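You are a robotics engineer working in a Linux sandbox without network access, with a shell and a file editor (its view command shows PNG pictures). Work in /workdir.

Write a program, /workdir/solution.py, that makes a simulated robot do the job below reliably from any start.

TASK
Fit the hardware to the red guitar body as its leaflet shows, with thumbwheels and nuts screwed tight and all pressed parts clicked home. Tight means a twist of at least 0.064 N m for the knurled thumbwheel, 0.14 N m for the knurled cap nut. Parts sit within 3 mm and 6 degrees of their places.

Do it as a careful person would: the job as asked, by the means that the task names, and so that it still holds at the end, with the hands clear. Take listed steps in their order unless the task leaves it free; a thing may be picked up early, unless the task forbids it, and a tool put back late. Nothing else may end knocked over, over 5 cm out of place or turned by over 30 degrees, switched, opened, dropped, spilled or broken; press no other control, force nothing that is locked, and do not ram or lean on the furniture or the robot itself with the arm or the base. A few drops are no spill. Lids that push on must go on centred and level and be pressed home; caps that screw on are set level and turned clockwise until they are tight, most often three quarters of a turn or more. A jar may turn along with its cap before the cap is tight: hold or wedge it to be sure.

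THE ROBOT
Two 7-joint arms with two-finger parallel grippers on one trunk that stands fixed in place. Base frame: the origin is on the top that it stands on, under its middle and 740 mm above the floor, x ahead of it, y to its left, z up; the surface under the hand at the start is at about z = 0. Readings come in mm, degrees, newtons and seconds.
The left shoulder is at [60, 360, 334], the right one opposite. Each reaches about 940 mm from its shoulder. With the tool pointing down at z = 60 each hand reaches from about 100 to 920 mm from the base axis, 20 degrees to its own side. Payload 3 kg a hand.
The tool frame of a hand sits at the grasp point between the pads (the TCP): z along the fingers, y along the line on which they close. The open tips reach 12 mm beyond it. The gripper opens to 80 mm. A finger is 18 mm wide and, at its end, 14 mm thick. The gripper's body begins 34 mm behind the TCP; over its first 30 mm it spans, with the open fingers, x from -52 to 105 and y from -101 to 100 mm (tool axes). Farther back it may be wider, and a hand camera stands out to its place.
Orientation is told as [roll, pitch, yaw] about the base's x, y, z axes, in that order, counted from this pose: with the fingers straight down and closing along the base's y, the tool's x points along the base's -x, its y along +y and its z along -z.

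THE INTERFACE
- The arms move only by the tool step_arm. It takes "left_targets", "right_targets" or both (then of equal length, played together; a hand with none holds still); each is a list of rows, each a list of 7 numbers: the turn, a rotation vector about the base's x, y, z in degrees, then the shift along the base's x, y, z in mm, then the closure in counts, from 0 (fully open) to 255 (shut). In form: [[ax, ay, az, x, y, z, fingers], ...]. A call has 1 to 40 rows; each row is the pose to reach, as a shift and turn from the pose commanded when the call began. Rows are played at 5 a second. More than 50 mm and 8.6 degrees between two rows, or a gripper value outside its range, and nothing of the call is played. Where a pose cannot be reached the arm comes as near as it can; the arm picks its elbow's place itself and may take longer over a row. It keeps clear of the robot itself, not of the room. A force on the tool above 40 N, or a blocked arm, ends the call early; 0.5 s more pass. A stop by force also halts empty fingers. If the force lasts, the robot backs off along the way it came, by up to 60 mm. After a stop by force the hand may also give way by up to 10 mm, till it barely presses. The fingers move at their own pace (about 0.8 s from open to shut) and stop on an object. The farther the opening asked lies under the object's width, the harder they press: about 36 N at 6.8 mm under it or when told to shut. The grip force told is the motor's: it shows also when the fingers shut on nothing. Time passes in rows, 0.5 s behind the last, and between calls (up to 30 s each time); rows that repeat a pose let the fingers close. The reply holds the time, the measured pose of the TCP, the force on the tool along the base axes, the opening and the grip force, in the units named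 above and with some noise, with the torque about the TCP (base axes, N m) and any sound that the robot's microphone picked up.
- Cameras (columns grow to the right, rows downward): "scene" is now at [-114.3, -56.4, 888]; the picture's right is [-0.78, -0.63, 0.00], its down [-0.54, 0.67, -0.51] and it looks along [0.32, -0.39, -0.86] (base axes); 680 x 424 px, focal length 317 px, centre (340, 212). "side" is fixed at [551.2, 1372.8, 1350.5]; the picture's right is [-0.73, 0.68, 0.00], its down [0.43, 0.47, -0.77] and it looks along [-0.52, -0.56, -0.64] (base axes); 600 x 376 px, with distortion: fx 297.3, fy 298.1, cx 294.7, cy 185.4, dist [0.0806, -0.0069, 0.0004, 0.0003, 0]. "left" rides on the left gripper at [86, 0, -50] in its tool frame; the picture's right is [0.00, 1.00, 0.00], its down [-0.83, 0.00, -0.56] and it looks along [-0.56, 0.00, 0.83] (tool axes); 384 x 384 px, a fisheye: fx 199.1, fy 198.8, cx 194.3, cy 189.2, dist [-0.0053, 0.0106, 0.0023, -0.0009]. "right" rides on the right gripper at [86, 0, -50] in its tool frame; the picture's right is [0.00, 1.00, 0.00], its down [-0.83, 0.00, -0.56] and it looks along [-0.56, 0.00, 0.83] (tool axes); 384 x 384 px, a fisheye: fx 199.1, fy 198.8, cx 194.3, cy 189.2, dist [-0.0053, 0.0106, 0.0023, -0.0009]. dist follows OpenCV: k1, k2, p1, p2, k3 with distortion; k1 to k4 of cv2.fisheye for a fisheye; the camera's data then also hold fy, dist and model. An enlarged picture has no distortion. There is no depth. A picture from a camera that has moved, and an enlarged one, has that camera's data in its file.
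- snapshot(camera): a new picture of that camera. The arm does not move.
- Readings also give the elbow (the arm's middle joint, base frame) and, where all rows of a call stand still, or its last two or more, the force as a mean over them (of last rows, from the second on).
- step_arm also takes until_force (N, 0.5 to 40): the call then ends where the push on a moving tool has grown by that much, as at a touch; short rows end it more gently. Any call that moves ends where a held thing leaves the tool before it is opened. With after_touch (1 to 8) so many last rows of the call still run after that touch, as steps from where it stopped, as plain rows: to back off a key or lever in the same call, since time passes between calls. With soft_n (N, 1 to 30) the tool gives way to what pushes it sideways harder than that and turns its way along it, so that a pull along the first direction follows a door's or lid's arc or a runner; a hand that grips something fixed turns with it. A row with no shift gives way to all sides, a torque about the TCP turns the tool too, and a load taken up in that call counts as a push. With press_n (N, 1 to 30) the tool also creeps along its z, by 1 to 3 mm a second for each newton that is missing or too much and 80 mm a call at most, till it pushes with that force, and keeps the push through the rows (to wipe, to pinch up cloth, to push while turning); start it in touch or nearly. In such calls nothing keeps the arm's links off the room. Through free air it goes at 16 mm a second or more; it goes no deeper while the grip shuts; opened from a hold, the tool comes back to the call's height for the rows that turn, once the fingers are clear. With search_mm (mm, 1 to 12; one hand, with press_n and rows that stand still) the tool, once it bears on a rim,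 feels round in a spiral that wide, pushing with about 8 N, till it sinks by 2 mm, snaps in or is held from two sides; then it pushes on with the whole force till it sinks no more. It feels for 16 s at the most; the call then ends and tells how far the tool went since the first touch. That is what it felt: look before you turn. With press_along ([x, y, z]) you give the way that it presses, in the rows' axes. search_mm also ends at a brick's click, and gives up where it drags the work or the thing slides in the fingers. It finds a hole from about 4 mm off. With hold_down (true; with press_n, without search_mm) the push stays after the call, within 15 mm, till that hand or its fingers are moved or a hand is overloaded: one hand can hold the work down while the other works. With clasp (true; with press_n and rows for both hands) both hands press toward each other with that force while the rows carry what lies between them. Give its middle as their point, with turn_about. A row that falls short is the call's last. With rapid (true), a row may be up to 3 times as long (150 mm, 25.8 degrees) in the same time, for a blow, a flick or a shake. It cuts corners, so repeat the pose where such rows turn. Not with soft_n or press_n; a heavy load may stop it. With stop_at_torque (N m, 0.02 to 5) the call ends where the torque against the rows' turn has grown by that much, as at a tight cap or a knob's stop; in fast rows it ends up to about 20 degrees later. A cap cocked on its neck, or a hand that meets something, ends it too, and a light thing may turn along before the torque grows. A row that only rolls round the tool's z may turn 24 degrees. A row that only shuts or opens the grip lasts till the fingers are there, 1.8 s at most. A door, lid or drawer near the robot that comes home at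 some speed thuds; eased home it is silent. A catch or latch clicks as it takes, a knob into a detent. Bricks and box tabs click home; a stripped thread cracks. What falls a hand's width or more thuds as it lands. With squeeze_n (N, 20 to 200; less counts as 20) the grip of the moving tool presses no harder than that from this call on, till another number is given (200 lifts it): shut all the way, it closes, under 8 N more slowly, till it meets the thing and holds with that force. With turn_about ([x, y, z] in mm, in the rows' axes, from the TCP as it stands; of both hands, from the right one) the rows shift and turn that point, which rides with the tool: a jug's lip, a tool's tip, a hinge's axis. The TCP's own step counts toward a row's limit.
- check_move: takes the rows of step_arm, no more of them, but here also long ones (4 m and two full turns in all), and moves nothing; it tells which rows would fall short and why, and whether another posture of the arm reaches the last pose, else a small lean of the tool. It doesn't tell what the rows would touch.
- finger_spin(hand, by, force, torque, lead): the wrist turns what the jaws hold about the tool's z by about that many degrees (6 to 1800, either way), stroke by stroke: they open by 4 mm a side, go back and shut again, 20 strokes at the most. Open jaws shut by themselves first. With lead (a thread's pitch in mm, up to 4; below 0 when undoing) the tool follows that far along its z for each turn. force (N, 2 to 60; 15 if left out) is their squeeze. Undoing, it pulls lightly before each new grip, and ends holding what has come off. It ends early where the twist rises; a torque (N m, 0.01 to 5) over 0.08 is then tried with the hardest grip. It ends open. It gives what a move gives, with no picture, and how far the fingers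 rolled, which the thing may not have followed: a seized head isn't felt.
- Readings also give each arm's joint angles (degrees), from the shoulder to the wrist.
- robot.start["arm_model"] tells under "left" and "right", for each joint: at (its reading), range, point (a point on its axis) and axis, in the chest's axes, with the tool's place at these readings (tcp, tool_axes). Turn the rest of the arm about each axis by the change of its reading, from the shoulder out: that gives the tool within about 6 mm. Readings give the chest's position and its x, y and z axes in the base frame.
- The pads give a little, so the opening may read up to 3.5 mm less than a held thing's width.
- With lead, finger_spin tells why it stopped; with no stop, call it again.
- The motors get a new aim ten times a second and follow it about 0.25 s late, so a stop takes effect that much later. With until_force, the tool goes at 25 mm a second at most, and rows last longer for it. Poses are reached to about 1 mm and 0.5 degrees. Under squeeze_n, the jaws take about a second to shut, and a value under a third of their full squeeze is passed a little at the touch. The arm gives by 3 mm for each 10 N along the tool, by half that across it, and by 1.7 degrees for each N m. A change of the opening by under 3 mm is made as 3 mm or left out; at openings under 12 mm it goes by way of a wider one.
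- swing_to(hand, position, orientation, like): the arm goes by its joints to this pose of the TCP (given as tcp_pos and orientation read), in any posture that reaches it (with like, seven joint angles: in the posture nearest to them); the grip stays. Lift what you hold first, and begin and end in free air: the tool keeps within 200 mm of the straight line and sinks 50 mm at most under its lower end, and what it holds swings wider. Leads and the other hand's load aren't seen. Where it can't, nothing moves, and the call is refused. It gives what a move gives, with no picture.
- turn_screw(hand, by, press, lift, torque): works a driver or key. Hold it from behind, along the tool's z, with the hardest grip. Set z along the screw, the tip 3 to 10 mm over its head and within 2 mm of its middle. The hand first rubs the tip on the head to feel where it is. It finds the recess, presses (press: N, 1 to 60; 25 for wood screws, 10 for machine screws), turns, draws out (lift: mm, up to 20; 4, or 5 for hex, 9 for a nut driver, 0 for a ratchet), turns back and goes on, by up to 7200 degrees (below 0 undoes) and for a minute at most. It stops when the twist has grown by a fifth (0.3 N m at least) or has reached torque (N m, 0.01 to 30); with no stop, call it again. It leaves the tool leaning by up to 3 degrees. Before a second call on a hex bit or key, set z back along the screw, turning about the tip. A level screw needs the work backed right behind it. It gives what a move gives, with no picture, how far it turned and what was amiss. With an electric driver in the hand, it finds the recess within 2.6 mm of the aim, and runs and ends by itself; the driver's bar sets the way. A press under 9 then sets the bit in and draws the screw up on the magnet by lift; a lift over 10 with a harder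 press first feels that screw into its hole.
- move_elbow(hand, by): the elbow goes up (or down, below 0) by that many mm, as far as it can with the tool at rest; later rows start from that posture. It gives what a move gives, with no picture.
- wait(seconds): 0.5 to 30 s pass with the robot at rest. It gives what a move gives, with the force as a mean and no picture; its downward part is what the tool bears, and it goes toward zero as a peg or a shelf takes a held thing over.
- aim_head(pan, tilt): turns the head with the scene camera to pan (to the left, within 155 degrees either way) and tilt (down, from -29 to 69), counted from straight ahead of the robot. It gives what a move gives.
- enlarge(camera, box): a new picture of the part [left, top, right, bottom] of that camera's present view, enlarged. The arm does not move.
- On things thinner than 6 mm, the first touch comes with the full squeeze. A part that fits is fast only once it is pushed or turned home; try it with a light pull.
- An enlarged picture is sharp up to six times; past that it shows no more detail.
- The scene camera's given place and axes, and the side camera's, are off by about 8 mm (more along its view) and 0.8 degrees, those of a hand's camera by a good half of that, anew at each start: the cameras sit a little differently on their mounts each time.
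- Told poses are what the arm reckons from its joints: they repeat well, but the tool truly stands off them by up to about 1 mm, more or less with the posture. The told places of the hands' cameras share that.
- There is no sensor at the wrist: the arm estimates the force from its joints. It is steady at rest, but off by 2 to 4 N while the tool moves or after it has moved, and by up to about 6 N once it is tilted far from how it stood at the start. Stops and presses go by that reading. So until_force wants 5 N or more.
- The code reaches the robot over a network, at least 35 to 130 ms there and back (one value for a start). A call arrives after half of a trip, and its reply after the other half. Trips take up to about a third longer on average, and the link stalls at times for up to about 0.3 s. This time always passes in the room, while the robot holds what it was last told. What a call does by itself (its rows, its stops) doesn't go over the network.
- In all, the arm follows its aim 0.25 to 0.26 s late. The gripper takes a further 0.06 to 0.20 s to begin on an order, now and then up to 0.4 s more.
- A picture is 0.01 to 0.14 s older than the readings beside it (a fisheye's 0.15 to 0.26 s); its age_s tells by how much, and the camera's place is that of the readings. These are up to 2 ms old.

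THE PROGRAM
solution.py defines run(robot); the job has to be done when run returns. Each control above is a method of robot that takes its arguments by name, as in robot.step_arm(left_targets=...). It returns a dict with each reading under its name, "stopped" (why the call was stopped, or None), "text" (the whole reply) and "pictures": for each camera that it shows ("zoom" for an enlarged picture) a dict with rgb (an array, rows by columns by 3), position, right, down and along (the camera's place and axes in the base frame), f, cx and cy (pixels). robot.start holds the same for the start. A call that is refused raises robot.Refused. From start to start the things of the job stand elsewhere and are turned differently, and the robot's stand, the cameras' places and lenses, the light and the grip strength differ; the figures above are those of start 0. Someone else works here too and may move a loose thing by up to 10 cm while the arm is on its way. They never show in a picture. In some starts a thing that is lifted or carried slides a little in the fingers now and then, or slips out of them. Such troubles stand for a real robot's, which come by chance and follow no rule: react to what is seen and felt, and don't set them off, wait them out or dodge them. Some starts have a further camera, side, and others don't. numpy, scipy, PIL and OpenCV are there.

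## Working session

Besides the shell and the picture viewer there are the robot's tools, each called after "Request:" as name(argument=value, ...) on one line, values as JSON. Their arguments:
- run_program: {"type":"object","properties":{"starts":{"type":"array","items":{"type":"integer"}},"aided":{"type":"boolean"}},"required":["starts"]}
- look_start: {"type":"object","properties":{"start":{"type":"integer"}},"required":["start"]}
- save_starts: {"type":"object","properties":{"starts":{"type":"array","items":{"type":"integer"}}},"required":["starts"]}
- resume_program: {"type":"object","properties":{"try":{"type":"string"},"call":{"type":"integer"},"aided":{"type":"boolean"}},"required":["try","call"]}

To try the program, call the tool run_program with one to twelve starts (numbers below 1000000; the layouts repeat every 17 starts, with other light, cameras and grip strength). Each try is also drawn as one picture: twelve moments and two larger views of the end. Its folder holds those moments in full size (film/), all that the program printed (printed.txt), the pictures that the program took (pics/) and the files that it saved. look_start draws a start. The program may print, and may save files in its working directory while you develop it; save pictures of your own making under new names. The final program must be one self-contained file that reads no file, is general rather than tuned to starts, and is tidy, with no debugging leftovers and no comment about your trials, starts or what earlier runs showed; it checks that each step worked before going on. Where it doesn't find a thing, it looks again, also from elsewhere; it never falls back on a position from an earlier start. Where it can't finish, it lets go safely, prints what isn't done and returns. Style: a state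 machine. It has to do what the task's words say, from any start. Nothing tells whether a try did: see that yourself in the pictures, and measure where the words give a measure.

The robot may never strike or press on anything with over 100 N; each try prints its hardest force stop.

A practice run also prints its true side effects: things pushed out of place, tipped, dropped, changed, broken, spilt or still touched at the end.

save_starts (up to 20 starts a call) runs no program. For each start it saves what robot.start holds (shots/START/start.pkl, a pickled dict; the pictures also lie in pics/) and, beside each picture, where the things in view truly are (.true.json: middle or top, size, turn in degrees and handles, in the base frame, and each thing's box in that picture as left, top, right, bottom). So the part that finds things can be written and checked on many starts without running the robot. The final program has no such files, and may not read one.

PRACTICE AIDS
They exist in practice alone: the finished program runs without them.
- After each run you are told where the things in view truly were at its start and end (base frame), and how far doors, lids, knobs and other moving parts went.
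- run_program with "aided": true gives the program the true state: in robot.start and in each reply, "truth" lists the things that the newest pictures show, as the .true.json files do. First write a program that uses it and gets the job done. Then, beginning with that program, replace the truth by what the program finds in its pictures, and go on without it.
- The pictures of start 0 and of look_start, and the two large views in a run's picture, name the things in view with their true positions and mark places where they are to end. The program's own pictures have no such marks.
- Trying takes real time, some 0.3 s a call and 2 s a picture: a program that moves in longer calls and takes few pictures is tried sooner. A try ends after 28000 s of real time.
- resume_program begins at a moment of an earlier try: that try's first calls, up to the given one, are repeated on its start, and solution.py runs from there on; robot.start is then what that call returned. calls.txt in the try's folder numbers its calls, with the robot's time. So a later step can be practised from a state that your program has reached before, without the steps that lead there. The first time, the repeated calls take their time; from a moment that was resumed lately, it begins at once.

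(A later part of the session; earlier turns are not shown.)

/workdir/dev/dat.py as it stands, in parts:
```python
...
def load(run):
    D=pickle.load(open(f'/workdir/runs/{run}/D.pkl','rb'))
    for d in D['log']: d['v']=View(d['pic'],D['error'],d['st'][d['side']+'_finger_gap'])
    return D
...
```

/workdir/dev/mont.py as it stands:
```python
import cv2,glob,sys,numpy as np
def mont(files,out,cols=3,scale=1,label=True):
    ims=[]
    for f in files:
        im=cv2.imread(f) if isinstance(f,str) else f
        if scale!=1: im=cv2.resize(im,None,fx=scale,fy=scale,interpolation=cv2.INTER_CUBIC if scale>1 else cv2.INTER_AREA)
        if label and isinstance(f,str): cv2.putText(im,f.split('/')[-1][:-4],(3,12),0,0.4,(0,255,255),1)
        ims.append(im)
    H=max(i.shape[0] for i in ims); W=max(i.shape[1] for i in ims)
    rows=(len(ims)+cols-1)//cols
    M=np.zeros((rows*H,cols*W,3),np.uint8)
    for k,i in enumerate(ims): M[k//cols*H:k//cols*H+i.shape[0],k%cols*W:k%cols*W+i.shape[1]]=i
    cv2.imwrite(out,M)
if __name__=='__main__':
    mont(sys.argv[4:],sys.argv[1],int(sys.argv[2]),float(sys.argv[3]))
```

```bash
cd /workdir && cat src/60_grasp.py
```

```text
# ---------------------------------------------------------------------------------- choosing grasps

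HOVER = 140      # the height of the TCP at which journeys begin and end


@dataclass
class Grasp:
    """A way to take a part, or with `push` a way to nudge it: the tool's pose in the part's frame, and its opening.

    Only a `square` grasp serves to fit the part. The arm and its posture are filled in once it is chosen.
    """
    grip: Grip
    tool: np.ndarray
    gap: float
    cost: float
    square: bool = False
    push: np.ndarray = None
    arm: Arm = None
    posture: np.ndarray = None


def way_out(room, tools):
    """The tool's shift for each mm that it rises: straight up, but near an arm's foot also outward, along the pads."""
    offsets = tools[..., None, :2, 3] - room.arm_feet
    distances = np.linalg.norm(offsets, axis=-1, keepdims=True)
    outward = (offsets / distances * (distances < 270)).sum(-2)
    along = unit(tools[..., :2, 0])
    slope = np.maximum(0.35, dot(outward, tools[..., :2, 2]) / tools[..., 2, 2])
    sideways = (slope * dot(outward, along))[..., None] * along
    return np.concatenate([sideways, np.ones_like(sideways[..., :1])], -1)


def backed(room, tools, height):
    """Tool poses, drawn back on their way out by a height."""
    tools = tools.copy()
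    tools[..., :3, 3] += np.asarray(height)[..., None] * way_out(room, tools)
    return tools


def way_in(room, tools):
    """The poses from the end of a journey down to the tool's pose."""
    return [backed(room, tools, np.maximum(HOVER - tools[..., 2, 3], 45)), backed(room, tools, 35), tools]


def crowding(clearance):
    return np.where(clearance > 0.5, 8, 60) * np.maximum(0, 6 - clearance) ** 2


def bite(grip, tool):
    """How far into the pads a grip's faces reach, for a tool pose in the grip's frame."""
    x, _, z = ((grip.face - tool[:3, 3]) @ tool[:3, :3]).T
    return np.minimum(9 - np.abs(x), 12 - z).max()


def make_grasp(grip, turn, x, tips, skew=0.0, pitch=0.0):
    """The grasp at a grip with the hand turned, shifted along the faces, skewed and pitched."""
    height = tips + 4 * np.cos(np.radians(pitch)) + 9 * abs(np.sin(np.radians(pitch)))
    tool = pose(x, 0, height, yaw=skew, pitch=pitch) @ pose(z=8) @ FINGERS_DOWN
    span = (grip.width + 18 * abs(np.sin(np.radians(skew)))) / np.cos(np.radians(skew))
    cost = 2 * abs(x) + 0.08 * pitch ** 2 + 0.25 * skew ** 2 + 25 * max(0, 5.5 - bite(grip, tool)) ** 2.5
    return Grasp(grip, grip.frame @ pose(yaw=turn) @ tool, np.clip(span + 7, 14, 80), cost)


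def make_nudge(kind, bearing, length, face, skew, pitch, roll, rise):
    """A push with the shut fingertips, which meet the part with one of their four faces."""
    way = pose(yaw=bearing)[:3, 0]
    tool = pose(yaw=bearing + 90 * round(face) + skew, pitch=pitch, roll=roll) @ FINGERS_DOWN
    fingers = carry(tool, box_skin(np.array((-9, -14.5, -2)), np.array((9, 14.5, 12)), 30))
    rim = kind.shape.outlines[0][1]
    tool[:3, 3] = ((rim @ way[:2]).min() - (fingers @ way).max() - 3) * way + (1.5 + rise - fingers[:, 2].min()) * UP
    cost = 0.1 * (pitch ** 2 + roll ** 2) + 0.25 * skew ** 2 + 10 * rise + length
    return Grasp(None, tool, 0, cost, push=(length + 3) * way)


def cheapest(arm, options, tries=60):
    """Of (cost, tool pose, item) options, the one that the arm does best: its whole cost, posture and item."""
    best, tried = (np.inf, None, None), []
    for cost, tool, item in sorted(options, key=lambda option: option[0]):
        if cost + 40 > best[0] or len(tried) > tries:
            break
        if any(np.abs(tool - other)[:3, :3].max() < 0.06 and apart(tool, other) < 5 for other in tried):
            continue
        posture, effort = arm.plan(*way_in(arm.room, tool))
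        tried.append(tool)
        if cost + effort < best[0]:
            best = cost + effort, posture, item
    return best


class Approach:
    """Finds the best way to get at a part among its surroundings."""

    def __init__(self, arms, room, part, random):
        self.arms, self.room, self.part, self.random = arms, room, part, random
        self.relief = Relief(room, part.pose[:3, 3], part)

    def choose(self):
        """The best grasp for fitting the part; failing a good one, a grasp or a nudge that gets it to a better place."""
        best, (right, left) = None, self.arms
        for surcharge, arm, draw in ((0, right, self.square), (250, right, self.slanted), (350, left, self.slanted),
                                     (600, right, self.nudges), (700, left, self.nudges)):
            if best and best.cost < surcharge + 100:
                break
            options = [(grasp.cost, self.part.pose @ grasp.tool, grasp) for grasp in draw(arm) if grasp.cost < 1200]
            cost, posture, grasp = cheapest(arm, options)
            if grasp and (best is None or cost + surcharge < best.cost):
                best = replace(grasp, cost=cost + surcharge, arm=arm, posture=posture, square=not surcharge)
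        return best

    def hardship(self, arms, tools, gap, part):
        """What tool poses cost for passing things narrowly, for being hard to reach and for having failed before."""
        hover, near, _ = way_in(self.room, tools)
        clearance = self.relief.clearance(tools, gap, part)
        slanted = np.linalg.norm(near[:, :2, 3] - tools[:, :2, 3], axis=1) > 1
        if slanted.any():
            passing = self.relief.clearance((tools + 0.7 * (near - tools))[slanted], gap)
            clearance[slanted] = np.minimum(clearance[slanted], passing)
        reach = np.max([np.minimum(arm.kinematics.reach(tools), arm.kinematics.reach(hover)) for arm in arms], 0)
        cost = crowding(clearance) + crowding(reach / 2)
        for failed in self.room.failed_grasps:
            if apart(failed, self.part.pose) < self.part.kind.radius + 30:
                cost += 200 * np.exp(-np.square(tools - failed)[:, :3, :3].sum((1, 2)) / 0.1)
        return cost

    def weigh(self, arms, grasps, part):
        """Adds to each grasp's cost what its surroundings make it cost, also by hiding the part from the camera."""
        gaps, costs = np.ceil([grasp.gap for grasp in grasps]), np.zeros(len(grasps))
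        tools = part.pose @ np.array([grasp.tool for grasp in grasps])
        for gap in np.unique(gaps):
            costs[gaps == gap] = self.hardship(arms, tools[gaps == gap], gap, part)
        top = carry(part.pose, part.kind.body.top * UP)
        eyes = (backed(self.room, tools, 40) @ CAMERA)[:, None, :3, 3]
        blind = self.relief.distance(top + np.arange(10, 90, 8)[:, None] * unit(eyes - top)).min(1) < 0
        for grasp, cost in zip(grasps, costs + 70 * blind):
            grasp.cost += cost
        return grasps

    def square(self, arm):
        """The grasps that serve to fit the part."""
        kind, lowest = self.part.kind, 0.9 - self.part.pose[2, 3]
        grasps = [make_grasp(grip, turn, x, max(grip.tips, lowest)) for grip in kind.grips if grip.tips is not None
                  for turn in range(0, 360, 180 if kind.symmetry else 10) for x in {0, grip.near, -grip.near}]
        return self.weigh([arm], grasps, self.part)

    def breed(self, first, spread, make):
        """Draws values about the first ones, then again and again about the best so far; returns all that was made."""
        means, made, drawn = first, [], []
        for narrowing in (1, 0.4, 0.2, 0.1, 0.05, 0.025):
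            values = means + narrowing * spread * self.random.normal(size=means.shape)
            made, drawn = made + make(values), drawn + list(values)
            means = np.array([drawn[k] for k in np.argsort([grasp.cost for grasp in made])[:25]] * 10)
        return made

    def slanted(self, arm):
        """Grasps for a tight place."""
        kind = self.part.kind

        def make(index, turn, x, rise, skew, pitch):
            grip = kind.grips[int(index)]
            tips = grip.foot + 1 + np.clip(rise, 0, 1) * (grip.top - grip.foot - 3)
            skew = np.clip(skew, -40, 40) * (grip.length > 0) * min(1, grip.length / grip.width)
            return make_grasp(grip, turn, x * (grip.length + 14), tips, skew, np.clip(pitch, -56, 56))

        first = np.array([(k % len(kind.grips), 180 * self.random.integers(2), 0, 0.3, 0, 0) for k in range(1000)])
        spread = np.array([0, 180 * (not kind.symmetry), 0.3, 0.4, 18, 25])
        return self.breed(first, spread, lambda values: self.weigh([arm], [make(*row) for row in values], self.part))

    @cached_property
    def free_ways(self):
        """For each bearing and length that the part can slide, what it then costs to take it."""
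        part, ways = self.part, {}
        rim = at_height(part.kind.shape.outlines[0][1], 2)
        grasps = [make_grasp(grip, turn, x * grip.length, grip.foot + 0.3 * (grip.top - grip.foot), pitch=pitch)
                  for grip in part.kind.grips for turn in range(0, 360, 180 if part.kind.symmetry else 30)
                  for x in ((0, 0.35, -0.35) if grip.length else (0,)) for pitch in (0, 14, -14, 30, -30)]
        for bearing, length in itertools.product(range(0, 360, 15), (15, 35, 65)):
            steps = part.pose @ pose(yaw=bearing) @ offsets(x=np.linspace(0, length, 9)) @ pose(yaw=-bearing)
            free = self.relief.distance(carry(steps, rim)).min(1)
            if free[1:].min() > min(free[0] - 0.5, 3):
                weighed = self.weigh(self.arms, [replace(grasp) for grasp in grasps], replace(part, pose=steps[-1]))
                ways[bearing, length] = 150 * np.log1p(min(grasp.cost for grasp in weighed) / 150)
        return ways

    def nudges(self, arm):
        """Pushes along a free way that end where the part is easier to take."""
        part, ways = self.part, self.free_ways
        lift = max(0, part.kind.shape.blocks[0].top - 6)

        def make(values):
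            nudges = [make_nudge(part.kind, *row[:3], *np.clip(row[3:], (-25, -40, -20, 0), (25, 40, 20, lift)))
                      for row in values]
            stages = [part.pose @ np.array([pose(*share * nudge.push) @ nudge.tool for nudge in nudges])
                      for share in (0, 0.33, 0.67, 1)]
            costs = np.max([self.hardship([arm], tools, 0, part if tools is stages[0] else None) for tools in stages], 0)
            for nudge, row, cost in zip(nudges, values, costs):
                nudge.cost += cost + ways[tuple(row[:2])]
            return nudges

        if not ways or part.kind.body.foot and not part.kind.symmetry:
            return []
        first = np.array([(*way, self.random.integers(4), 0, 0, 0, 0) for way in ways for _ in range(900 // len(ways))])
        return self.breed(first, np.array([0, 0, 0, 15, 18, 10, 0.6 * lift]), make)


def choose_spot(arm, fitting_arm, room, part, held, gap):
    """A roomy place on the mat to set a part down: the posture above it and the part's pose there."""
    centre = carry(room.guitar, np.array([0.0, 60, -GUITAR_TOP]))
    relief, kind = Relief(room, centre, part, cell=2), part.kind
    spots = ground_grid(centre, (330, 420), 15, 1).reshape(-1, 3)
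    room_around = np.minimum(relief.distance(spots, floor=False), room.distance(spots + 150 * UP) - 40) - kind.radius
    reach, own_reach = (np.linalg.norm(spots[:, :2] - one.foot, axis=1) for one in (fitting_arm, arm))
    costs = (3 * np.maximum(0, 75 - room_around) + 3 * np.maximum(0, np.abs(reach - 520) - 190)
             + 0.08 * np.linalg.norm(spots - part.pose[:3, 3], axis=1))
    costs[(room_around < 12) | (np.abs(own_reach - 520) > 240)] = np.inf
    square = make_grasp(kind.grips[0], 0, 0, max(kind.grips[0].tips, 1)).tool
    options, taken = [], []
    for k in np.argsort(costs)[:400]:
        if np.isfinite(costs[k]) and len(taken) < 14 and all(np.linalg.norm(spots[k] - spot) > 55 for spot in taken):
            taken.append(spots[k])
            poses = pose(*spots[k, :2]) @ offsets(yaw=range(0, 360, 30))
            clearance = np.minimum(relief.clearance(poses @ inverse(held), np.ceil(gap)),
                                   relief.clearance(poses @ square, np.ceil(gap)))
            options += [(costs[k] + crowding(free - 4), T @ inverse(held), T) for T, free in zip(poses, clearance) if free > 1]
    return cheapest(arm, options)[1:]
```

```bash
cd /workdir && cat src/70_job.py
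```

```text
# ---------------------------------------------------------------------------------- the job

State = Enum("State", "START FIND_GUITAR SURVEY CHOOSE LOCATE SEEK NUDGE PICK SET_DOWN CARRY INSERT SCREW SNAP "
                      "RELEASE PRESS CHECK RECOVER FINISH DONE")


class Job:
    """The state machine. Each state is the method of its name and returns the next state."""

    PATIENCE = 10        # setbacks that a seat may cost

    def __init__(self, robot):
        self.room, self.seats = Room(), leaflet()
        self.arms = right, left = Arm(robot, "right", self.room), Arm(robot, "left", self.room)
        right.other, left.other = left, right
        self.arm = right
        self.random = np.random.default_rng(0)
        self.surveys = self.idle_setbacks = 0
        self.seat = self.part = self.grasp = None
        self.held = None             # the part's pose in the tool frame, while it is in the hand
        self.first_sight = None      # that pose as the hand's camera saw it right after the grip
        self.place = None            # the seat's pose as the part is turned to go in, in the guitar's frame
        self.guitar = None           # the guitar's pose as it was last seen from close above the seat
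        self.lookout = None          # where to seek a part that is not where it was

    def run(self):
        state = State.START
        while state is not State.DONE:
            try:
                state = getattr(self, state.name.lower())()
            except Setback as setback:
                print(f"{state.name}{f' of the {self.part.kind.name}' if self.part else ''}: {setback}")
                if self.seat:
                    self.seat.setbacks += 1
                else:
                    self.idle_setbacks += 1
                hopeless = self.idle_setbacks > self.PATIENCE or (self.seat and self.seat.setbacks > 2 * self.PATIENCE)
                state = State.DONE if state is State.FINISH else State.FINISH if hopeless else State.RECOVER

    # -- finding things

    def start(self):
        """Takes the left hand up and out of the way."""
        left = self.arms[1]
        T = left.tool
        T[0, 3], T[2, 3] = min(T[0, 3], 400), 420
        left.move(T)
        self.park(left)
        return State.FIND_GUITAR

    def find_guitar(self):
        for x, y, z in ((400, -300, 380), (380, -80, 420), (340, -420, 450), (400, 150, 420)):
            if self.arm.go(pose(x, y, z, pitch=24) @ FINGERS_DOWN):
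                view = self.arm.look((x - 20, y, GUITAR_TOP), 450)
                rough = spot_guitar(view)
                if rough is not None:
                    self.room.guitar, _, _ = fit_guitar([view], GUITAR_CAVITIES, rough, self.arm.error)
                    self.calibrate(self.arm, [view])
                    return State.SURVEY
        raise Setback("the guitar is not in sight")

    def survey(self):
        """Looks over the whole bench for the parts that are still to be fitted."""
        self.take_up(self.arms[0])
        shift = np.array([(0, 0), (-60, 80), (45, 130)][self.surveys % 3])
        self.surveys += 1
        views = self.look_over(self.viewpoints() + (*shift, 0))
        centre, half = carry(self.room.guitar, np.array([-35.0, 110, 0])), (400, 565)
        self.take_stock(views, centre, half)
        self.room.clutter = find_clutter(views, self.room, centre, half)
        return State.CHOOSE

    def seek(self):
        """Looks from several sides round the place where a part was."""
        self.take_up(self.arms[0])
        points = self.viewpoints()
        distances = np.linalg.norm(points[:, :2] - self.lookout[:2], axis=1)
        views = self.look_over([(*self.lookout[:2], 0), *points[np.argsort(distances)[:3]]])
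        self.take_stock(views, self.lookout, 150)
        return State.CHOOSE

    def choose(self):
        """Takes the next seat of the leaflet, and the part for it that is easiest to get."""
        self.seat = self.part = None
        missing = {seat.kind for seat in self.seats if not seat.part}
        self.seat = next((seat for seat in self.seats if not seat.part and seat.setbacks <= self.PATIENCE
                          and seat.needs not in missing), None)
        if not self.seat:
            return State.FINISH
        parts = [part for part in self.room.parts if part.kind is self.seat.kind and not part.fitted]
        if not parts:
            self.seat.setbacks += 4
            return State.SURVEY
        options = [(choose_grasp(self.arms, self.room, part, self.random), part) for part in parts]
        self.grasp, self.part = min(options, key=lambda option: option[0].cost if option[0] else np.inf)
        if not self.grasp:
            self.seat.setbacks += 3
            raise Setback("the hand cannot get at it")
        return State.LOCATE

    def locate(self):
        """Goes above the part and finds exactly where it lies."""
        arm, part, kind = self.grasp.arm, self.part, self.part.kind
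        self.take_up(arm)
        arm.travel(self.grasp.posture)
        arm.set_gap(self.grasp.gap)
        views = [self.look_at_bench(carry(part.pose, kind.body.top * UP), kind.radius + 16)]
        steps = np.arange(-6, 6.1, 0.8)
        turns = np.arange(-6, 6.1, 1.5) if kind.symmetry else [0]
        T = best_pose(views, kind.shape, part.pose @ offsets(x=steps, y=steps, yaw=turns))
        T = fit_shape(views, kind.shape, T, T, (2, 2, 0, 0, 0, 3 * bool(kind.symmetry)))
        if agreement(views[0], kind.shape, T) < 0.4:
            print(f"The {kind.name} is not where it was.")
            self.seat.setbacks += 1
            self.room.parts.remove(part)
            self.lookout = part.pose[:3, 3]
            return State.SEEK
        arm.glide(raised(T @ self.grasp.tool, 35))
        views.append(self.look_at_bench(carry(T, kind.body.top * UP), kind.radius + 10))
        part.pose = fit_shape(views, kind.shape, T, T, (2, 2, 0.7, 0, 0, 3 * bool(kind.symmetry)))
        if agreement(views[1], kind.shape, part.pose) < 0.3:
            raise Setback("it does not look right from close by")
        return State.PICK if self.grasp.push is None else State.NUDGE

    # -- moving parts

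    def nudge(self):
        """Pushes the part out of its corner."""
        arm, part = self.arm, self.part
        self.reach_down()
        shift = pose(*part.pose[:3, :3] @ self.grasp.push)
        start = arm.tool
        arm.move(shift @ start, pace=5, until_force=12)
        self.lookout = part.pose[:3, 3] + arm.tool[:3, 3] - start[:3, 3]
        arm.glide(pose(*-2 * unit(shift[:3, 3]), 0) @ arm.tool)
        arm.rise(HOVER)
        self.seat.setbacks += 1
        return State.SEEK

    def pick(self):
        arm, part, grasp = self.arm, self.part, self.grasp
        self.reach_down()
        arm.set_gap(0)
        if not self.is_holding():
            raise Setback(f"the fingers shut to {arm.read('finger_gap')} mm")
        self.held = self.first_sight = gripped(part, grasp, arm.tool)
        self.first_sight, _ = self.see_held()
        arm.load = carry(self.held, np.vstack([at_height(part.kind.body.outline(25)[0], z) for z in (0, part.kind.height)]))
        arm.rise(max(HOVER, arm.tool[2, 3] + 45))
        return State.CARRY if grasp.square else State.SET_DOWN

    def set_down(self):
        """Puts the part in a roomy place, from where it can be taken squarely."""
        arm, part = self.arm, self.part
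        posture, spot = choose_spot(arm, self.arms[0], self.room, part, self.held, self.grasp.gap)
        if spot is None:
            raise Setback("there is no free place for it")
        arm.travel(posture)
        self.follow_slide()
        arm.glide(raised(spot @ inverse(self.held), 8))
        arm.move(raised(spot @ inverse(self.held), -1.5), pace=1.5, until_force=8)
        self.let_go(self.grasp.gap)
        part.pose = spot
        arm.rise(HOVER)
        self.seat.setbacks += 1
        return State.CHOOSE

    def carry(self):
        """Brings the part above its seat, turned so that the hand has the most room there."""
        arm, seat = self.arm, self.seat
        places = seat.pose @ offsets(yaw=seat.kind.turns(15))
        tools = self.room.guitar @ raised(places, seat.catch) @ inverse(self.held)
        relief = Relief(self.room, (self.room.guitar @ seat.pose)[:3, 3], self.part)
        costs = crowding(relief.clearance(raised(tools, 1), self.grasp.grip.width + 4))
        _, posture, self.place = cheapest(arm, list(zip(costs, tools, places)))
        if posture is None:
            raise Setback("the arm does not reach its seat")
        arm.travel(posture)
        self.guitar = self.room.guitar
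        return State.INSERT

    # -- fitting parts

    def insert(self):
        """Lines the part up by eye and lowers it till it rests."""
        arm, seat = self.arm, self.seat
        arm.ease(raised(self.seated_tool(), seat.entry + 12), within=0.6)
        self.follow_slide()
        self.see_guitar()
        seated = self.seated_tool()
        arm.ease(raised(seated, seat.entry + 3), pace=10)
        arm.snapped = False
        arm.move(raised(seated, max(-3, GUITAR_TOP + 12.7 - seated[2, 3])), pace=1.5, until_force=9)
        highest = seat.catch + min(2.5, (seat.entry - seat.catch) / 2)
        if self.height() > highest:
            arm.press(12, rows=5, search_mm=4)
        if self.height() > highest or not self.is_holding():
            raise Setback(f"it sticks {self.height():.1f} mm above its seat")
        return State.SCREW if seat.torque else State.SNAP if seat.press and seat.kind is not RING else State.RELEASE

    def snap(self):
        """Pushes the held part home."""
        for force in (12, 20, 27):
            if not self.arm.snapped:
                self.arm.press(force)
        return State.RELEASE

    def screw(self):
        """Spins the wheel or nut down its thread till it is tight, keeping the hand on the thread's axis."""
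        arm, seat, gap = self.arm, self.seat, self.grasp.grip.width + 8
        if self.held is not None:
            self.let_go(gap)
        axis = self.guitar @ seat.pose
        for _ in range(12):
            tool = pose(*axis[:3, 3] + (self.grasp.grip.tips + 13.5) * UP, yaw=heading(arm.tool @ FINGERS_DOWN)) @ FINGERS_DOWN
            if arm.kinematics.room_to_limits(arm.joints)[()] < 2.5:
                arm.rise(HOVER)
                _, posture, tool = cheapest(arm, [(0, T, T) for T in tool @ offsets(yaw=range(0, 360, 30))])
                arm.travel(posture)
                arm.ease(raised(tool, 22))
            arm.ease(tool, pace=8, within=0.35)
            stopped = arm.call("finger_spin", hand=arm.side, by=540, force=30, torque=seat.torque, lead=0.8)
            arm.set_gap(gap)
            if "twist" in (stopped or ""):
                return State.CHECK
        raise Setback("it does not get tight")

    def release(self):
        self.let_go(max(12.5, self.grasp.grip.width + 4))
        return State.PRESS if self.seat.press and not self.arm.snapped else State.CHECK

    def press(self):
        """Presses the part home from above with the fingertips."""
        arm, seat = self.arm, self.seat
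        x, y, yaw, gap = seat.press
        arm.rise(HOVER)
        arm.set_gap(gap)
        spot = self.guitar @ self.place @ pose(x, y, seat.kind.height + 12, yaw=yaw)
        tools = spot @ offsets(yaw=range(0, 360, 180 if gap else 30)) @ FINGERS_DOWN
        _, posture, tool = cheapest(arm, [(0, T, T) for T in tools])
        if posture is None:
            raise Setback("the arm does not reach its seat")
        arm.travel(posture)
        arm.ease(raised(tool, 9))
        arm.move(raised(tool, -3), pace=1.5, until_force=9)
        for force in (14, 22, 30):
            if not arm.snapped:
                arm.press(force)
        arm.relax()
        if not arm.snapped:
            raise Setback("it does not snap home")
        return State.CHECK

    def check(self):
        """Looks whether the part sits in its place."""
        arm, seat, kind = self.arm, self.seat, self.seat.kind
        arm.rise(arm.tool[2, 3] + 35)
        arm.set_gap(70)
        self.part.pose, self.part.fitted = self.room.guitar @ self.place, True
        self.see_guitar()
        seated = self.guitar @ self.place
        view = arm.look(carry(seated, kind.height / 2 * UP), kind.radius + 10)
        shape = Assembly([(kind.shape, self.place)], [])
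        T = best_pose([view], shape, self.guitar @ offsets(z=np.arange(-4, 8.1, 0.5)))
        T = fit_shape([view], shape, T, seated, (0.3, 0.3, 3, 1, 1, bool(kind.symmetry)))
        high, sure = (inverse(seated) @ T @ self.place)[2, 3], agreement(view, shape, T)
        print(f"Step {seat.step}: the {kind.name} is fitted ({high:+.1f} mm, {sure:.2f}).")
        seat.part = self.part
        arm.rise(HOVER)
        return State.CHOOSE

    # -- getting out of trouble

    def recover(self):
        """Gets the hand clear after a setback, and goes on from what it then holds."""
        arm = self.arm
        if self.room.guitar is None or not arm.calibrated:
            return State.START if arm is self.arms[0] else State.CHOOSE
        if self.held is not None and self.is_holding():
            arm.rise(HOVER)
            return State.CARRY if self.grasp.square and self.seat.setbacks % 3 and self.seat.setbacks <= self.PATIENCE else State.SET_DOWN
        lost, self.lookout = self.held is not None, arm.tool[:3, 3]
        self.let_go(max(self.grasp.gap if self.grasp else 0, arm.read("finger_gap")))
        arm.rise(HOVER)
        if lost:
            self.room.parts.remove(self.part)
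        return State.SEEK if self.part else State.CHOOSE if self.surveys else State.SURVEY

    def finish(self):
        undone = [seat.kind.name for seat in self.seats if not seat.part]
        print("Not done: " + ", ".join(undone) if undone else "All the hardware is fitted.")
        self.arm.rise(HOVER)
        self.park(self.arm)
        return State.DONE

    # -- what the states share

    def park(self, arm):
        places = ((220, 660, 400, 60),) if arm.side == "left" else ((330, -400, 720, 0), (300, -330, 600, 0))
        if not arm.go(*(pose(*place) @ FINGERS_DOWN for place in places)):
            raise Setback(f"the {arm.side} arm cannot be parked")

    def take_up(self, arm):
        """Goes on with this arm, with the other one out of its way."""
        if arm is not self.arm:
            self.park(self.arm)
            self.arm = arm
        if not arm.calibrated:
            self.calibrate(arm, [])

    def calibrate(self, arm, views):
        """Finds the error of a hand's camera on the guitar; the first arm also fixes the guitar's pose."""
        guitar, known = self.room.guitar, arm.other.calibrated
        for x, y, z, yaw, pitch in ((0, 0, 220, 0, 10), (0, 30, 140, -80, 0), (0, -60, 140, 80, 0), (0, 0, 200, 150, 10),
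                                    (0, 0, 200, -150, 10), (0, 60, 110, 0, 0), (-20, -60, 110, 0, 0)):
            if arm.go(guitar @ pose(x, y, z, yaw=yaw, pitch=pitch) @ FINGERS_DOWN):
                views.append(arm.look(carry(guitar, np.array([-10.0, y, 0])), 0.8 * z))
        filled = [seat.pose[:3, 3] for seat in self.seats if seat.part]
        cavities = [cavity for cavity in GUITAR_CAVITIES if all(cavity.distance(point) > 0 for point in filled)]
        if len(views) < 2 or not cavities:
            raise Setback(f"the {arm.side} camera does not see enough of the guitar")
        guitar, error, share = fit_guitar(views, cavities, guitar, arm.error, known)
        if share < 0.5:
            raise Setback(f"the {arm.side} camera does not make out the guitar's cavities")
        self.room.guitar, arm.error, arm.calibrated = guitar, error, True

    def viewpoints(self):
        """Points of the bench round the guitar, row by row in a zigzag."""
        columns = (290, 150, -10, -175, -330)
        points = np.array([(x, y, -GUITAR_TOP) for row, y in enumerate((-370, -220, -60, 100, 265, 440))
                           for x in columns[::1 if row % 2 else -1] if abs(x) > 100 or abs(y) > 150])
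        points = carry(self.room.guitar, points)
        from_feet = np.linalg.norm(points[:, None, :2] - self.room.arm_feet, axis=2).min(1)
        return points[(self.room.distance(points + 100 * UP) > -15) & (from_feet > 100)]

    def look_over(self, points):
        self.arm.set_gap(80)
        return [self.look_at_bench(point, 140) for point in points if self.arm.face(point, 380)]

    def look_at_bench(self, point, half):
        view = self.arm.look(point, half)
        view.cover(carry(self.room.guitar, at_height(GUITAR_OUTLINE, 0)))
        return view

    def take_stock(self, views, centre, half):
        """Renews what is known of the loose parts in a rectangle of the bench."""
        wanted = Counter(seat.kind for seat in self.seats if not seat.part)
        beyond = [part for part in self.room.parts
                  if not part.fitted and (np.abs(part.pose[:2, 3] - centre[:2]) > np.subtract(half, 30)).any()]
        sightings = find_parts(views, self.room, centre, half, wanted)
        self.room.parts = [part for part in self.room.parts if part.fitted] + sift(sightings + beyond, wanted)

    def reach_down(self):
        """Lowers the hand to the chosen grasp."""
        arm, T = self.arm, self.part.pose.copy()
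        T[2, 3] = round(T[2, 3] / 7) * 7 if T[2, 3] < 18 else T[2, 3]
        tool = T @ self.grasp.tool
        arm.ease(raised(tool, 30), within=0.35)
        arm.move(tool, pace=10, until_force=10)
        arm.settle()
        if np.linalg.norm(arm.tool[:3, 3] - tool[:3, 3]) > 2:
            raise Setback("the hand did not get down to it")

    def is_holding(self):
        width = self.grasp.grip.width
        return max(1.2, width - 4.5) < self.arm.read("finger_gap") < width + 2.5

    def see_held(self):
        """The part's pose in the hand as the camera sees it, and how sure that is."""
        kind = self.part.kind
        view = self.arm.look(carry(self.arm.tool @ self.first_sight, kind.height / 2 * UP), kind.radius + 6)
        T = fit_shape([view], kind.shape, view.tool @ self.first_sight, view.tool,
                      (1, 0.4, 1, 0.5, 2, bool(kind.symmetry)), (2, 1.2, 0.7, 0.4))
        return inverse(view.tool) @ T, agreement(view, kind.shape, T)

    def follow_slide(self):
        """Takes account of how the part has slid in the fingers."""
        if not self.is_holding():
            raise Setback("it has slipped out of the fingers")
        sight, sure = self.see_held()
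        slide = sight @ inverse(self.first_sight)
        if np.linalg.norm(sight[:3, 3] - self.first_sight[:3, 3]) > 0.8 or lean(slide) > 1.5:
            self.held, self.first_sight = slide @ self.held, sight

    def see_guitar(self):
        """Finds the guitar anew round the seat, as this posture's camera sees it."""
        guitar = self.room.guitar
        view = self.arm.look((guitar @ self.place)[:3, 3], 75)
        fitted = [(part.kind.shape, inverse(guitar) @ part.pose) for part in self.room.parts if part.fitted]
        in_hand = [] if self.held is None else [(self.part.kind.shape, inverse(guitar) @ view.tool @ self.held)]
        scene = Assembly([(Shape(GUITAR_FIXTURES.blocks[:-4], GUITAR_CAVITIES), np.eye(4)), *fitted], in_hand)
        self.guitar = fit_shape([view], scene, guitar, guitar @ self.place, (1, 1, 0.7, 0.1, 0.1, 0.2))

    def seated_tool(self):
        return self.guitar @ self.place @ inverse(self.held)

    def height(self):
        """How high the held part is above its seat."""
        return self.arm.tool[2, 3] - self.seated_tool()[2, 3]

    def let_go(self, gap):
        self.arm.relax()
        self.arm.set_gap(gap)
        self.held, self.arm.load = None, np.zeros((0, 3))


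def gripped(part, grasp, tool):
    """A part's pose in the tool frame once the fingers have centred it and turned it along their pads."""
    held = inverse(tool) @ part.pose
    grip = grasp.grip
    middle = carry(held, np.array([grip.x, grip.y, grip.tips]))
    if part.kind.symmetry:
        across = (held @ pose(yaw=grip.yaw))[:3, 1]
        skew = np.degrees(np.cross(across, (0, np.sign(across[1]), 0)))
        held = pose(*middle) @ twist((0, 0, 0, *skew)) @ pose(*-middle) @ held
    return pose(y=-middle[1]) @ held


def run(robot):
    Job(robot).run()
```

```bash
cd /workdir && cat solution.py; cat dev/harness.py dev/t16.py dev/sl.sh dev/drawp.py dev/fake.py; ls runs/029_start14
```

```text
import sys; sys.path.insert(0,'/workdir/dev')
from harness import *
def run(robot):
    tap=Tap(robot,True); job=Job(tap); R,L=job.arms
    R.rest=R.joints; L.park(); job.find_guitar(); G=job.room.guitar; print(vec(G)); tap.tag='L'
    for k,(p,yaw,pitch,at) in enumerate((((150,-290,60),-90,-25,(190,-189,20)),((60,-230,60),170,-10,(175,-189,0)),((60,130,70),180,-5,(165,130,0)),((130,340,80),90,-25,(190,233,20)))):
        if R.go(G@pose(*p,yaw=yaw,pitch=pitch)@FINGERS_DOWN,G@pose(*p,yaw=yaw)@FINGERS_DOWN,raised(G@pose(*p,yaw=yaw)@FINGERS_DOWN,40)):
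            v=R.look(carry(G,np.array(at,float)),130); im=v.rgb.copy()
            f,y0,y1,z0,z1=Room.LEAFLETS[0]; P=np.array([(f,y0,z0),(f,y1,z0),(f,y1,0),(f,y0,0),(f,y0,z0),(f+100*.577,y0,z0+100),(f,y0,z0),(f,y1,z0),(f+100*.577,y1,z0+100)],float)-(0,0,50)
            for a,b in zip(P,P[1:]):
                for x in v.project(carry(G,np.linspace(a,b,60))):
                    if np.abs(x).max()<5000: cv2.circle(im,tuple(np.round(x).astype(int).tolist()),1,(0,255,255),-1)
            cv2.imwrite('leaf%d.png'%k,im[...,::-1])
    tap.save(G=G,error=R.error)
# runs the job with logging
import sys,traceback,time,os,re,pickle
sys.path.insert(0,'/workdir/dev')
os.environ.setdefault('OMP_NUM_THREADS','1')
import sol
from sol import *
from tap import Tap
from pfit import draw
cv2.setNumThreads(1)
np.set_printoptions(suppress=True,linewidth=200,precision=2)
N=int(re.search(r'start(\d+)',os.getcwd()).group(1)) if 'start' in os.getcwd() else -1
def vec(T): return np.r_[T[:3,3],Rotation.from_matrix(T[:3,:3]).as_rotvec(degrees=True)]
class Stop(Exception): pass
def main(robot,stop_at=None,keep=False,prepare=None):
    so=sys.stdout; sys.stdout=open('log.txt','w',buffering=1); t0=time.time(); tap=Tap(robot,keep); job=Job(tap); cur=['']
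    fit0=sol.fit_shape
    def fit(views,shape,start,frame,spread,*a):
        T=fit0(views,shape,start,frame,spread,*a)
        if cur[0] not in('SURVEY','SEEK'):
            who=sys._getframe(1).f_code.co_name; v=views[-1]
            print('      #%d %s d'%(tap.n,who),vec(inverse(frame)@T@inverse(start)@frame),'%.2f'%agreement(v,shape,T))
            cv2.imwrite('o%04d_%s.jpg'%(tap.n,who),draw(v,shape,T))
        return T
    sol.fit_shape=fit
    for st in State:
        if st.name=='DONE': continue
        def wrap(st=st,f=getattr(job,st.name.lower())):
            cur[0]=tap.tag=st.name
            if st.name==stop_at: raise Stop
            tap.f.write('== %s\n'%st.name); x=''
            if st.name=='LOCATE': g=job.grasp; x='%s at %s %s c%d %s tilt%d q%s'%(job.part.kind.name,job.part.pose[:3,3].round(),g.arm.side,g.cost,'square' if g.square else 'relay' if g.push is None else 'push%s'%g.push.round(),180-lean(g.tool),g.posture.round())
            if st.name in('SNAP','SCREW','RELEASE') and job.held is not None: x='h%.1f snapped=%s'%(job.height(),job.arm.snapped)
            print('  [%d %.0fs cpu%.0f] %s %s'%(tap.n,tap.last['clock'],time.process_time(),st.name,x))
            if st.name in('CHOOSE','SURVEY','SEEK'):
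                try: pickle.dump(dict(room=job.room,seats=job.seats,errors=[a.error for a in job.arms],cal=[a.calibrated for a in job.arms],side=job.arm.side,surveys=job.surveys,lookout=job.lookout,state=st.name),open('s%04d.pkl'%tap.n,'wb'))
                except Exception as e: print('no pickle',e)
            r=f()
            if st.name in('SURVEY','SEEK'): print('   stock:',' '.join('%s(%d,%d,%d)%.2f'%(p.kind.name.split()[-1][:5],*p.pose[:3,3].round(),p.score) for p in job.room.parts if not p.fitted))
            return r
        setattr(job,st.name.lower(),wrap)
    try:
        if prepare: prepare(job)
        job.run()
    except Stop: pass
    except Exception: traceback.print_exc(file=sys.stdout)
    if keep: tap.save(G=job.room.guitar,error=job.arms[0].error)
    sys.stdout=so
    print('done %d/20, setbacks %d, %.0f s, real %.0f, cpu %.0f'%(sum(bool(s.part) for s in job.seats),sum(s.setbacks for s in job.seats),tap.last['clock'],time.time()-t0,time.process_time()))
# the planner over whole layouts, in the leaflet's order
import sys,time; sys.path.insert(0,"/workdir/dev")
from dat import *
from fake import *
from drawp import top
import sol
cv2.setNumThreads(1); np.set_printoptions(precision=0)
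def load_room(n):
    raw=pickle.load(open('dev/rooms/%d.raw'%n,'rb')); r=Fake(n); room,R,L=arms(r); K={k.name:k for k in vars(sol).values() if isinstance(k,Kind)}
    room.guitar=raw['G']; room.clutter=raw['clutter']; room.parts=[Part(K[k],T,s) for k,T,s in raw['parts']]
    for A in(R,L): A.rest=np.array(A.PARKED[A.side],float); A.swing(A.rest)
    R.swing(R.plan(room.guitar@pose(0,0,90)@FINGERS_DOWN)[0])
    for p in room.parts: p.pose[2,3]=p.kind.rest
    return room,R,L
def describe(room,p,g):
    nm=p.kind.name.split()[-1]; xy='(%d,%d)'%tuple(p.pose[:2,3])
    if g is None: return 'NONE %s %s'%(nm,xy)
    b='' if g.push is not None else ' b%.1f'%max(bite(g.grip,inverse(g.grip.frame@pose(yaw=t))@g.tool) for t in([0] if p.kind.symmetry else [heading(g.tool@FINGERS_DOWN)]))
    return '%s%s %s%s c%d t%d cl%.1f%s'%(nm,xy,g.arm.side[0],'' if g.square else '-push%d'%np.linalg.norm(g.push) if g.push is not None else '-relay',g.cost,180-lean(g.tool),Relief(room,p.pose[:3,3],p).clearance((p.pose@g.tool)[None],np.ceil(g.gap),p)[0],b)
if __name__=='__main__':
  for n in map(int,sys.argv[1:]):
    room,R,L=load_room(n); rng=np.random.default_rng(0); t0=time.time(); out=[]; k=0
    for seat in leaflet():
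        for it in range(4):
            opts=[(Approach((R,L),room,p,rng).choose(),p) for p in room.parts if p.kind is seat.kind and not p.fitted]
            if not opts: out.append('missing '+seat.kind.name); p=None; break
            g,p=min(opts,key=lambda o:o[0].cost if o[0] else 1e9); d=describe(room,p,g)
            if g is None or g.cost>560 or g.push is not None: cv2.imwrite('pics/hard_%02d_%d.png'%(n,k),top(room,p,g,label='%d %s'%(n,d))); k+=1
            if g is None or not g.square or g.cost>300: out.append(d)
            if g is None or g.push is None: break
            p.pose=p.pose@pose(*g.push*(1-3/np.linalg.norm(g.push)))
        if p: p.pose=room.guitar@seat.pose; p.fitted=True
    print(n,'%.0fs'%(time.time()-t0),'; '.join(out),flush=True)
#!/bin/bash
# short log: one line per seat
python3 - "$@" <<'P'
import sys,re
for d in sys.argv[1:]:
    print('=====',d); line=''
    for l in open('/workdir/runs/%s/log.txt'%d):
        l=l.rstrip()
        m=re.match(r'  \[(\d+) (\d+)s cpu\d+\] (\w+) ?(.*)',l)
        if m:
            n,t,s,x=m.groups()
            if s=='CHOOSE': 
                if line: print(line)
                line='%s/%ss'%(n,t)
            elif s=='LOCATE': line+=' '+re.sub(r' q\[.*','',x).replace(' at ',' ').replace('. ',' ').replace('  ',' ')
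            elif s in('SNAP','SCREW','RELEASE'): line+=' %s:%s'%(s[:3],x.replace(' snapped=False','').replace(' snapped=True','!'))
            elif s in('SEEK','SURVEY','RECOVER','SET_DOWN','NUDGE','PRESS','FINISH'): line+=' %s@%s'%(s,n)
        elif l.startswith('      #') or l.startswith('   stock'): pass
        elif l.startswith('Step'): line+=' OK'+l[l.index('fitted')+6:] if 'fitted' in l else l
        else: line+=' <<%s>>'%l[:200]
    print(line)
P
# top view of a part's surroundings with the hand
import sys; sys.path.insert(0,'/workdir/dev')
from sol import *
def top(room,part,g=None,half=170,s=1.2,label=''):
    c=part.pose[:2,3]; n=int(2*half*s); im=np.full((n,n,3),255,np.uint8)
    def px(P): P=np.atleast_2d(P); return np.round(np.c_[(c[1]-P[:,1])*s+n/2,(c[0]-P[:,0])*s+n/2]).astype(np.int32)
    g0=np.stack(np.meshgrid(c[0]-(np.arange(n)-n/2)/s,c[1]-(np.arange(n)-n/2)/s,indexing='ij'),-1)
    for z,col in((160,(235,235,235)),(60,(200,200,200)),(20,(170,170,170))): im[room.distance(np.dstack([g0,np.full((n,n),z)]))<0]=col
    im[room.from_feet(g0)<0]=(255,220,200)
    for S in room.solids(part): cv2.polylines(im,[px(S)],True,(0,0,200) if S[:,2].max()>45 else (0,130,0),1,cv2.LINE_AA)
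    cv2.fillPoly(im,[px(carry(part.pose,at_height(part.kind.body.outline(2)[0],0)))],(0,200,255))
    if g is not None:
        for sh in ([0] if g.push is None else [0,1]):
            T=part.pose@(pose(*sh*g.push) if sh else np.eye(4))@g.tool
            B=hand_boxes(g.gap)
            for k,(lo,hi) in enumerate(B):
                if k in(0,3,5,6,7): cv2.polylines(im,[cv2.convexHull(px(carry(T,box_skin(np.r_[lo[:2],max(lo[2],hi[2]-10)],hi,300))))],True,(200,0,0) if not sh else (200,0,200),1,cv2.LINE_AA)
    cv2.putText(im,label,(3,14),0,0.42,(0,0,0),1,cv2.LINE_AA); return im
# kinematic stand-in for planning tests
import pickle,numpy as np
from sol import *
class Fake:
    class Refused(Exception): pass
    def __init__(s,n):
        s.start=pickle.load(open(f'/workdir/shots/{n}/start.pkl','rb')); s.st=dict(s.start); s.n=0
    def swing_to(s,hand,position,orientation,like):
        s.st=dict(s.st); s.st[hand+'_tcp_pos']=position; s.st[hand+'_orientation']=orientation; s.st[hand+'_joint angles']=like; s.n+=1
        return s.st
def arms(r):
    room=Room(); R=Arm(r,'right',room); L=Arm(r,'left',room); R.other=L; L.other=R
    return room,R,L
D.pkl
calls.txt
film
film.png
leaf0.png
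leaf1.png
leaf2.png
leaf3.png
pics
printed.txt
solution.py
tap.txt
```

```bash
cd /workdir && python3 dev/mont.py pics/m.png 2 1.0 runs/029_start14/leaf0.png runs/029_start14/leaf1.png runs/029_start14/leaf2.png runs/029_start14/leaf3.png && python3 -c "
import cv2; print(cv2.imread('pics/m.png').shape)"
```

```text
(768, 768, 3)
```

```bash
cd /workdir && python3 dev/mont.py pics/m.png 2 1.8 runs/029_start14/leaf0.png runs/029_start14/leaf1.png runs/029_start14/leaf2.png runs/029_start14/leaf3.png
```

```text
(no output)
```

View /workdir/pics/m.png

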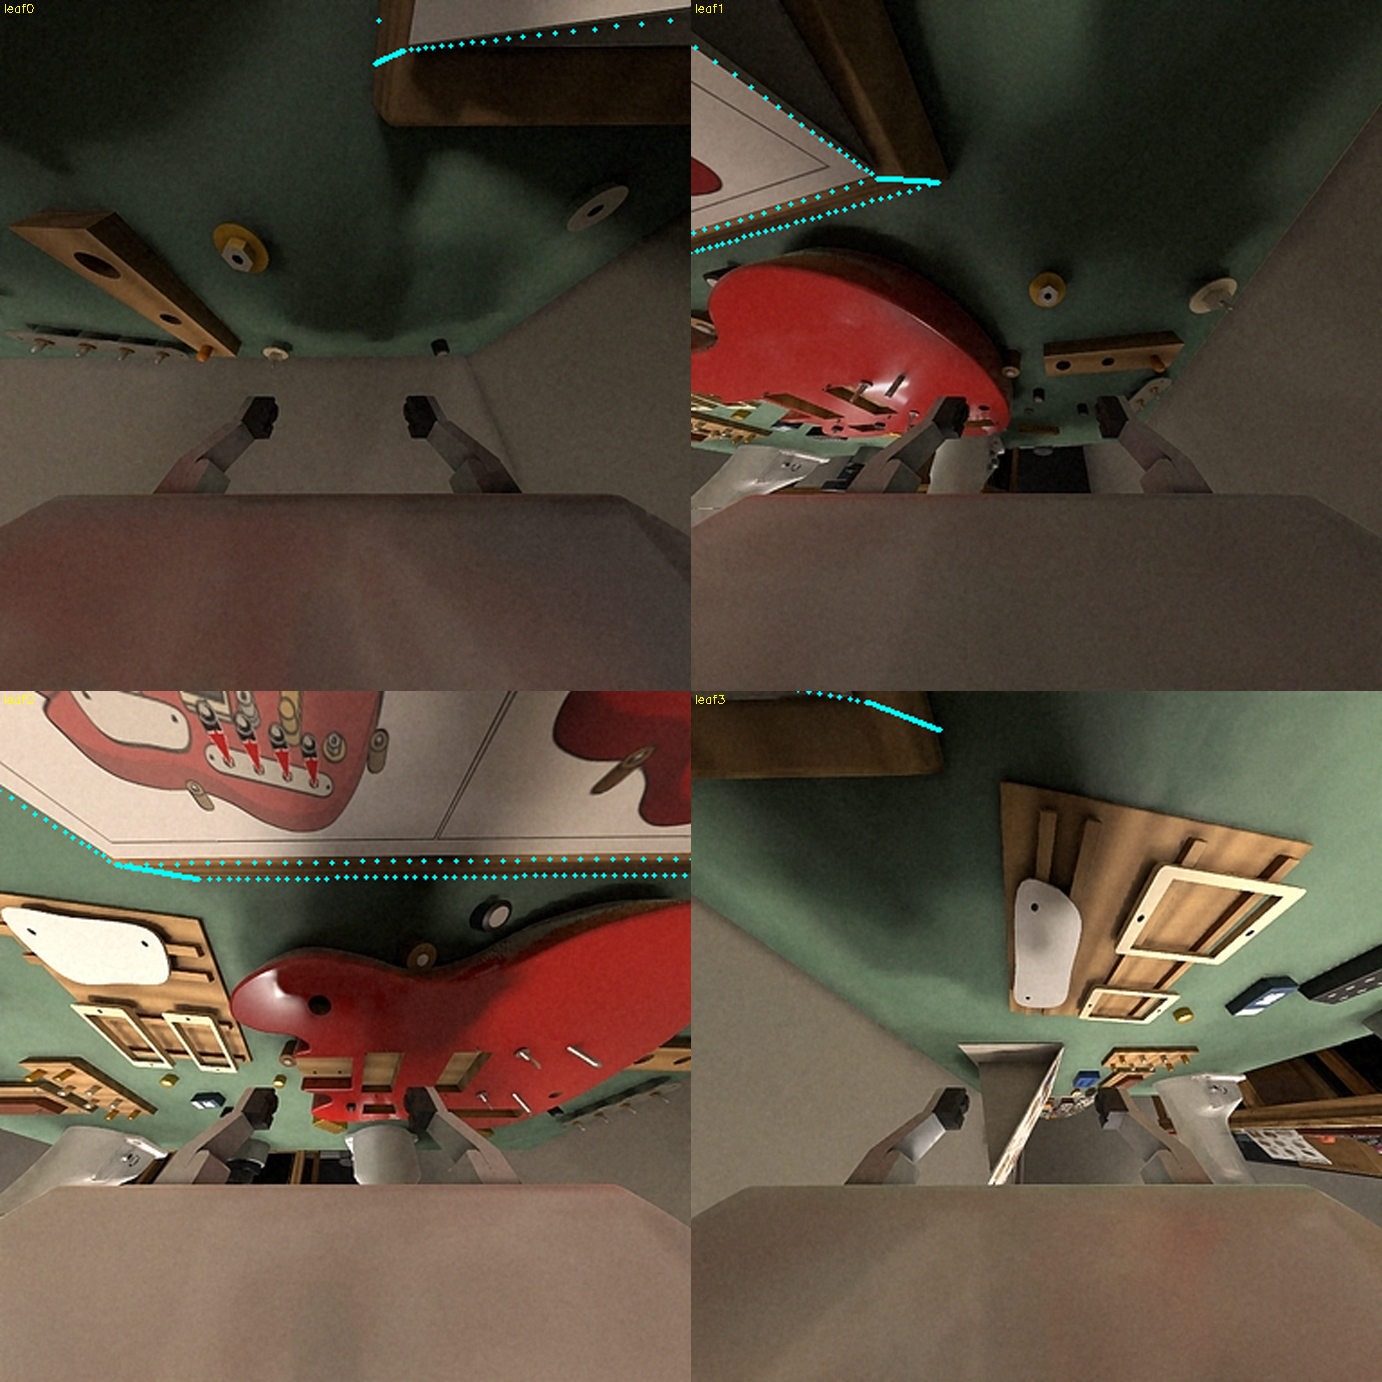

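```bash
cd /workdir && cat dev/tap.py && python3 - <<'E'
import pickle,numpy as np
for n in (14,9):
    raw=pickle.load(open('dev/rooms/%d.raw'%n,'rb'))
    print(n,raw['G'][:3,3].round(1),[(k,T[:3,3].round().tolist()) for k,T,s in raw['parts']])
E
```

```text
# wraps the robot: logs calls, keeps every picture with the truth beside it
import pickle,time,re,numpy as np
def short(v):
    if isinstance(v,list) and v and isinstance(v[0],list): return '%dx%s'%(len(v),np.round(v[-1],1).tolist())
    return str(np.round(v,1).tolist()) if isinstance(v,(list,float)) else str(v)
class Tap:
    def __init__(s,robot,keep=True):
        s.r=robot; s.start=robot.start; s.Refused=robot.Refused; s.log=[]; s.tag=''; s.last=robot.start; s.f=open('tap.txt','w',buffering=1); s.n=0; s.keep=keep
    def __getattr__(s,name):
        f=getattr(s.r,name)
        def call(**k):
            a=' '.join('%s=%s'%(x.replace('_targets',''),short(y)) for x,y in k.items() if x not in('position','orientation','hand'))
            side=k.get('hand') or k.get('camera') or ('left' if 'left_targets' in k else 'right')
            try: r=f(**k)
            except s.r.Refused as e: s.f.write('   REFUSED %s %s: %s\n'%(name,a,e)); raise
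            s.n+=1
            if 'clock' in r and 'right_tcp_pos' in r:
                s.last=r; txt=' / '.join(l for l in r['text'].split('\n') if not re.match(r'(left|right)[_ ]|chest|clock|head pan|stops so far',l))
                s.f.write('%d %.0fs %s %s -> %s F%s gap%s q%s %s\n'%(s.n,r['clock'],name,a,r[side+'_tcp_pos'],r[side+'_ft_force'],r[side+'_finger_gap'],np.round(r[side+'_joint angles']).astype(int).tolist(),re.sub(r'; the commanded.*| \((right|left) hand\)','',txt)[:240]))
            else: s.f.write('%d %s %s %s\n'%(s.n,name,a,r['text'][:300].replace('\n',' / ') if name=='check_move' else ''))
            if name in('enlarge','snapshot') and s.keep:
                s.log.append(dict(tag=s.tag,side=k['camera'],pic=list(r['pictures'].values())[0],truth=r.get('truth'),st={a:b for a,b in s.last.items() if a not in('pictures','arm_model','truth')}))
            return r
        return call
    def save(s,**extra): pickle.dump(dict(log=s.log,**extra),open('D.pkl','wb'))
14 [ 380.6 -397.    50. ] [('thumbwheel', [212.0, -572.0, 0.0]), ('pickup ring', [398.0, -99.0, 14.0]), ('pickguard', [499.0, -68.0, 14.0]), ('tailpiece', [117.0, -577.0, 0.0]), ('pickup ring', [408.0, -16.0, 14.0]), ('thumbwheel', [679.0, -628.0, 0.0]), ('output jack', [469.0, -645.0, 2.0]), ('gold pickup', [166.0, -236.0, -2.0]), ('control panel', [229.0, -767.0, 0.0]), ('cap nut', [313.0, 15.0, -0.0]), ('black pickup', [192.0, -56.0, 1.0]), ('cap nut', [309.0, -162.0, -0.0]), ('battery', [255.0, -17.0, 0.0]), ('knob', [666.0, -783.0, 0.0]), ('knob', [214.0, -679.0, -0.0]), ('knob', [284.0, -605.0, 1.0]), ('toggle switch', [438.0, -784.0, 2.0]), ('bridge', [157.0, -463.0, 1.0]), ('knob', [522.0, -382.0, 1.0]), ('switch cap', [370.0, -754.0, 22.0])]
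9 [ 379.7 -397.2   50. ] [('pickguard', [482.0, -49.0, 15.0]), ('pickup ring', [385.0, -92.0, 15.0]), ('pickup ring', [385.0, -8.0, 15.0]), ('thumbwheel', [657.0, -630.0, 1.0]), ('tailpiece', [285.0, -690.0, 0.0]), ('output jack', [507.0, -751.0, 1.0]), ('thumbwheel', [231.0, -309.0, 0.0]), ('black pickup', [97.0, -105.0, 1.0]), ('cap nut', [507.0, -183.0, -0.0]), ('control panel', [283.0, -762.0, 1.0]), ('cap nut', [288.0, -200.0, -0.0]), ('knob', [147.0, -542.0, 0.0]), ('toggle switch', [196.0, -584.0, 1.0]), ('knob', [580.0, -643.0, 0.0]), ('battery', [610.0, -17.0, 0.0]), ('knob', [540.0, -637.0, -0.0]), ('switch cap', [419.0, -752.0, 20.0]), ('bridge', [278.0, -631.0, 1.0]), ('gold pickup', [188.0, 62.0, -0.0]), ('knob', [511.0, -588.0, 0.0])]
```

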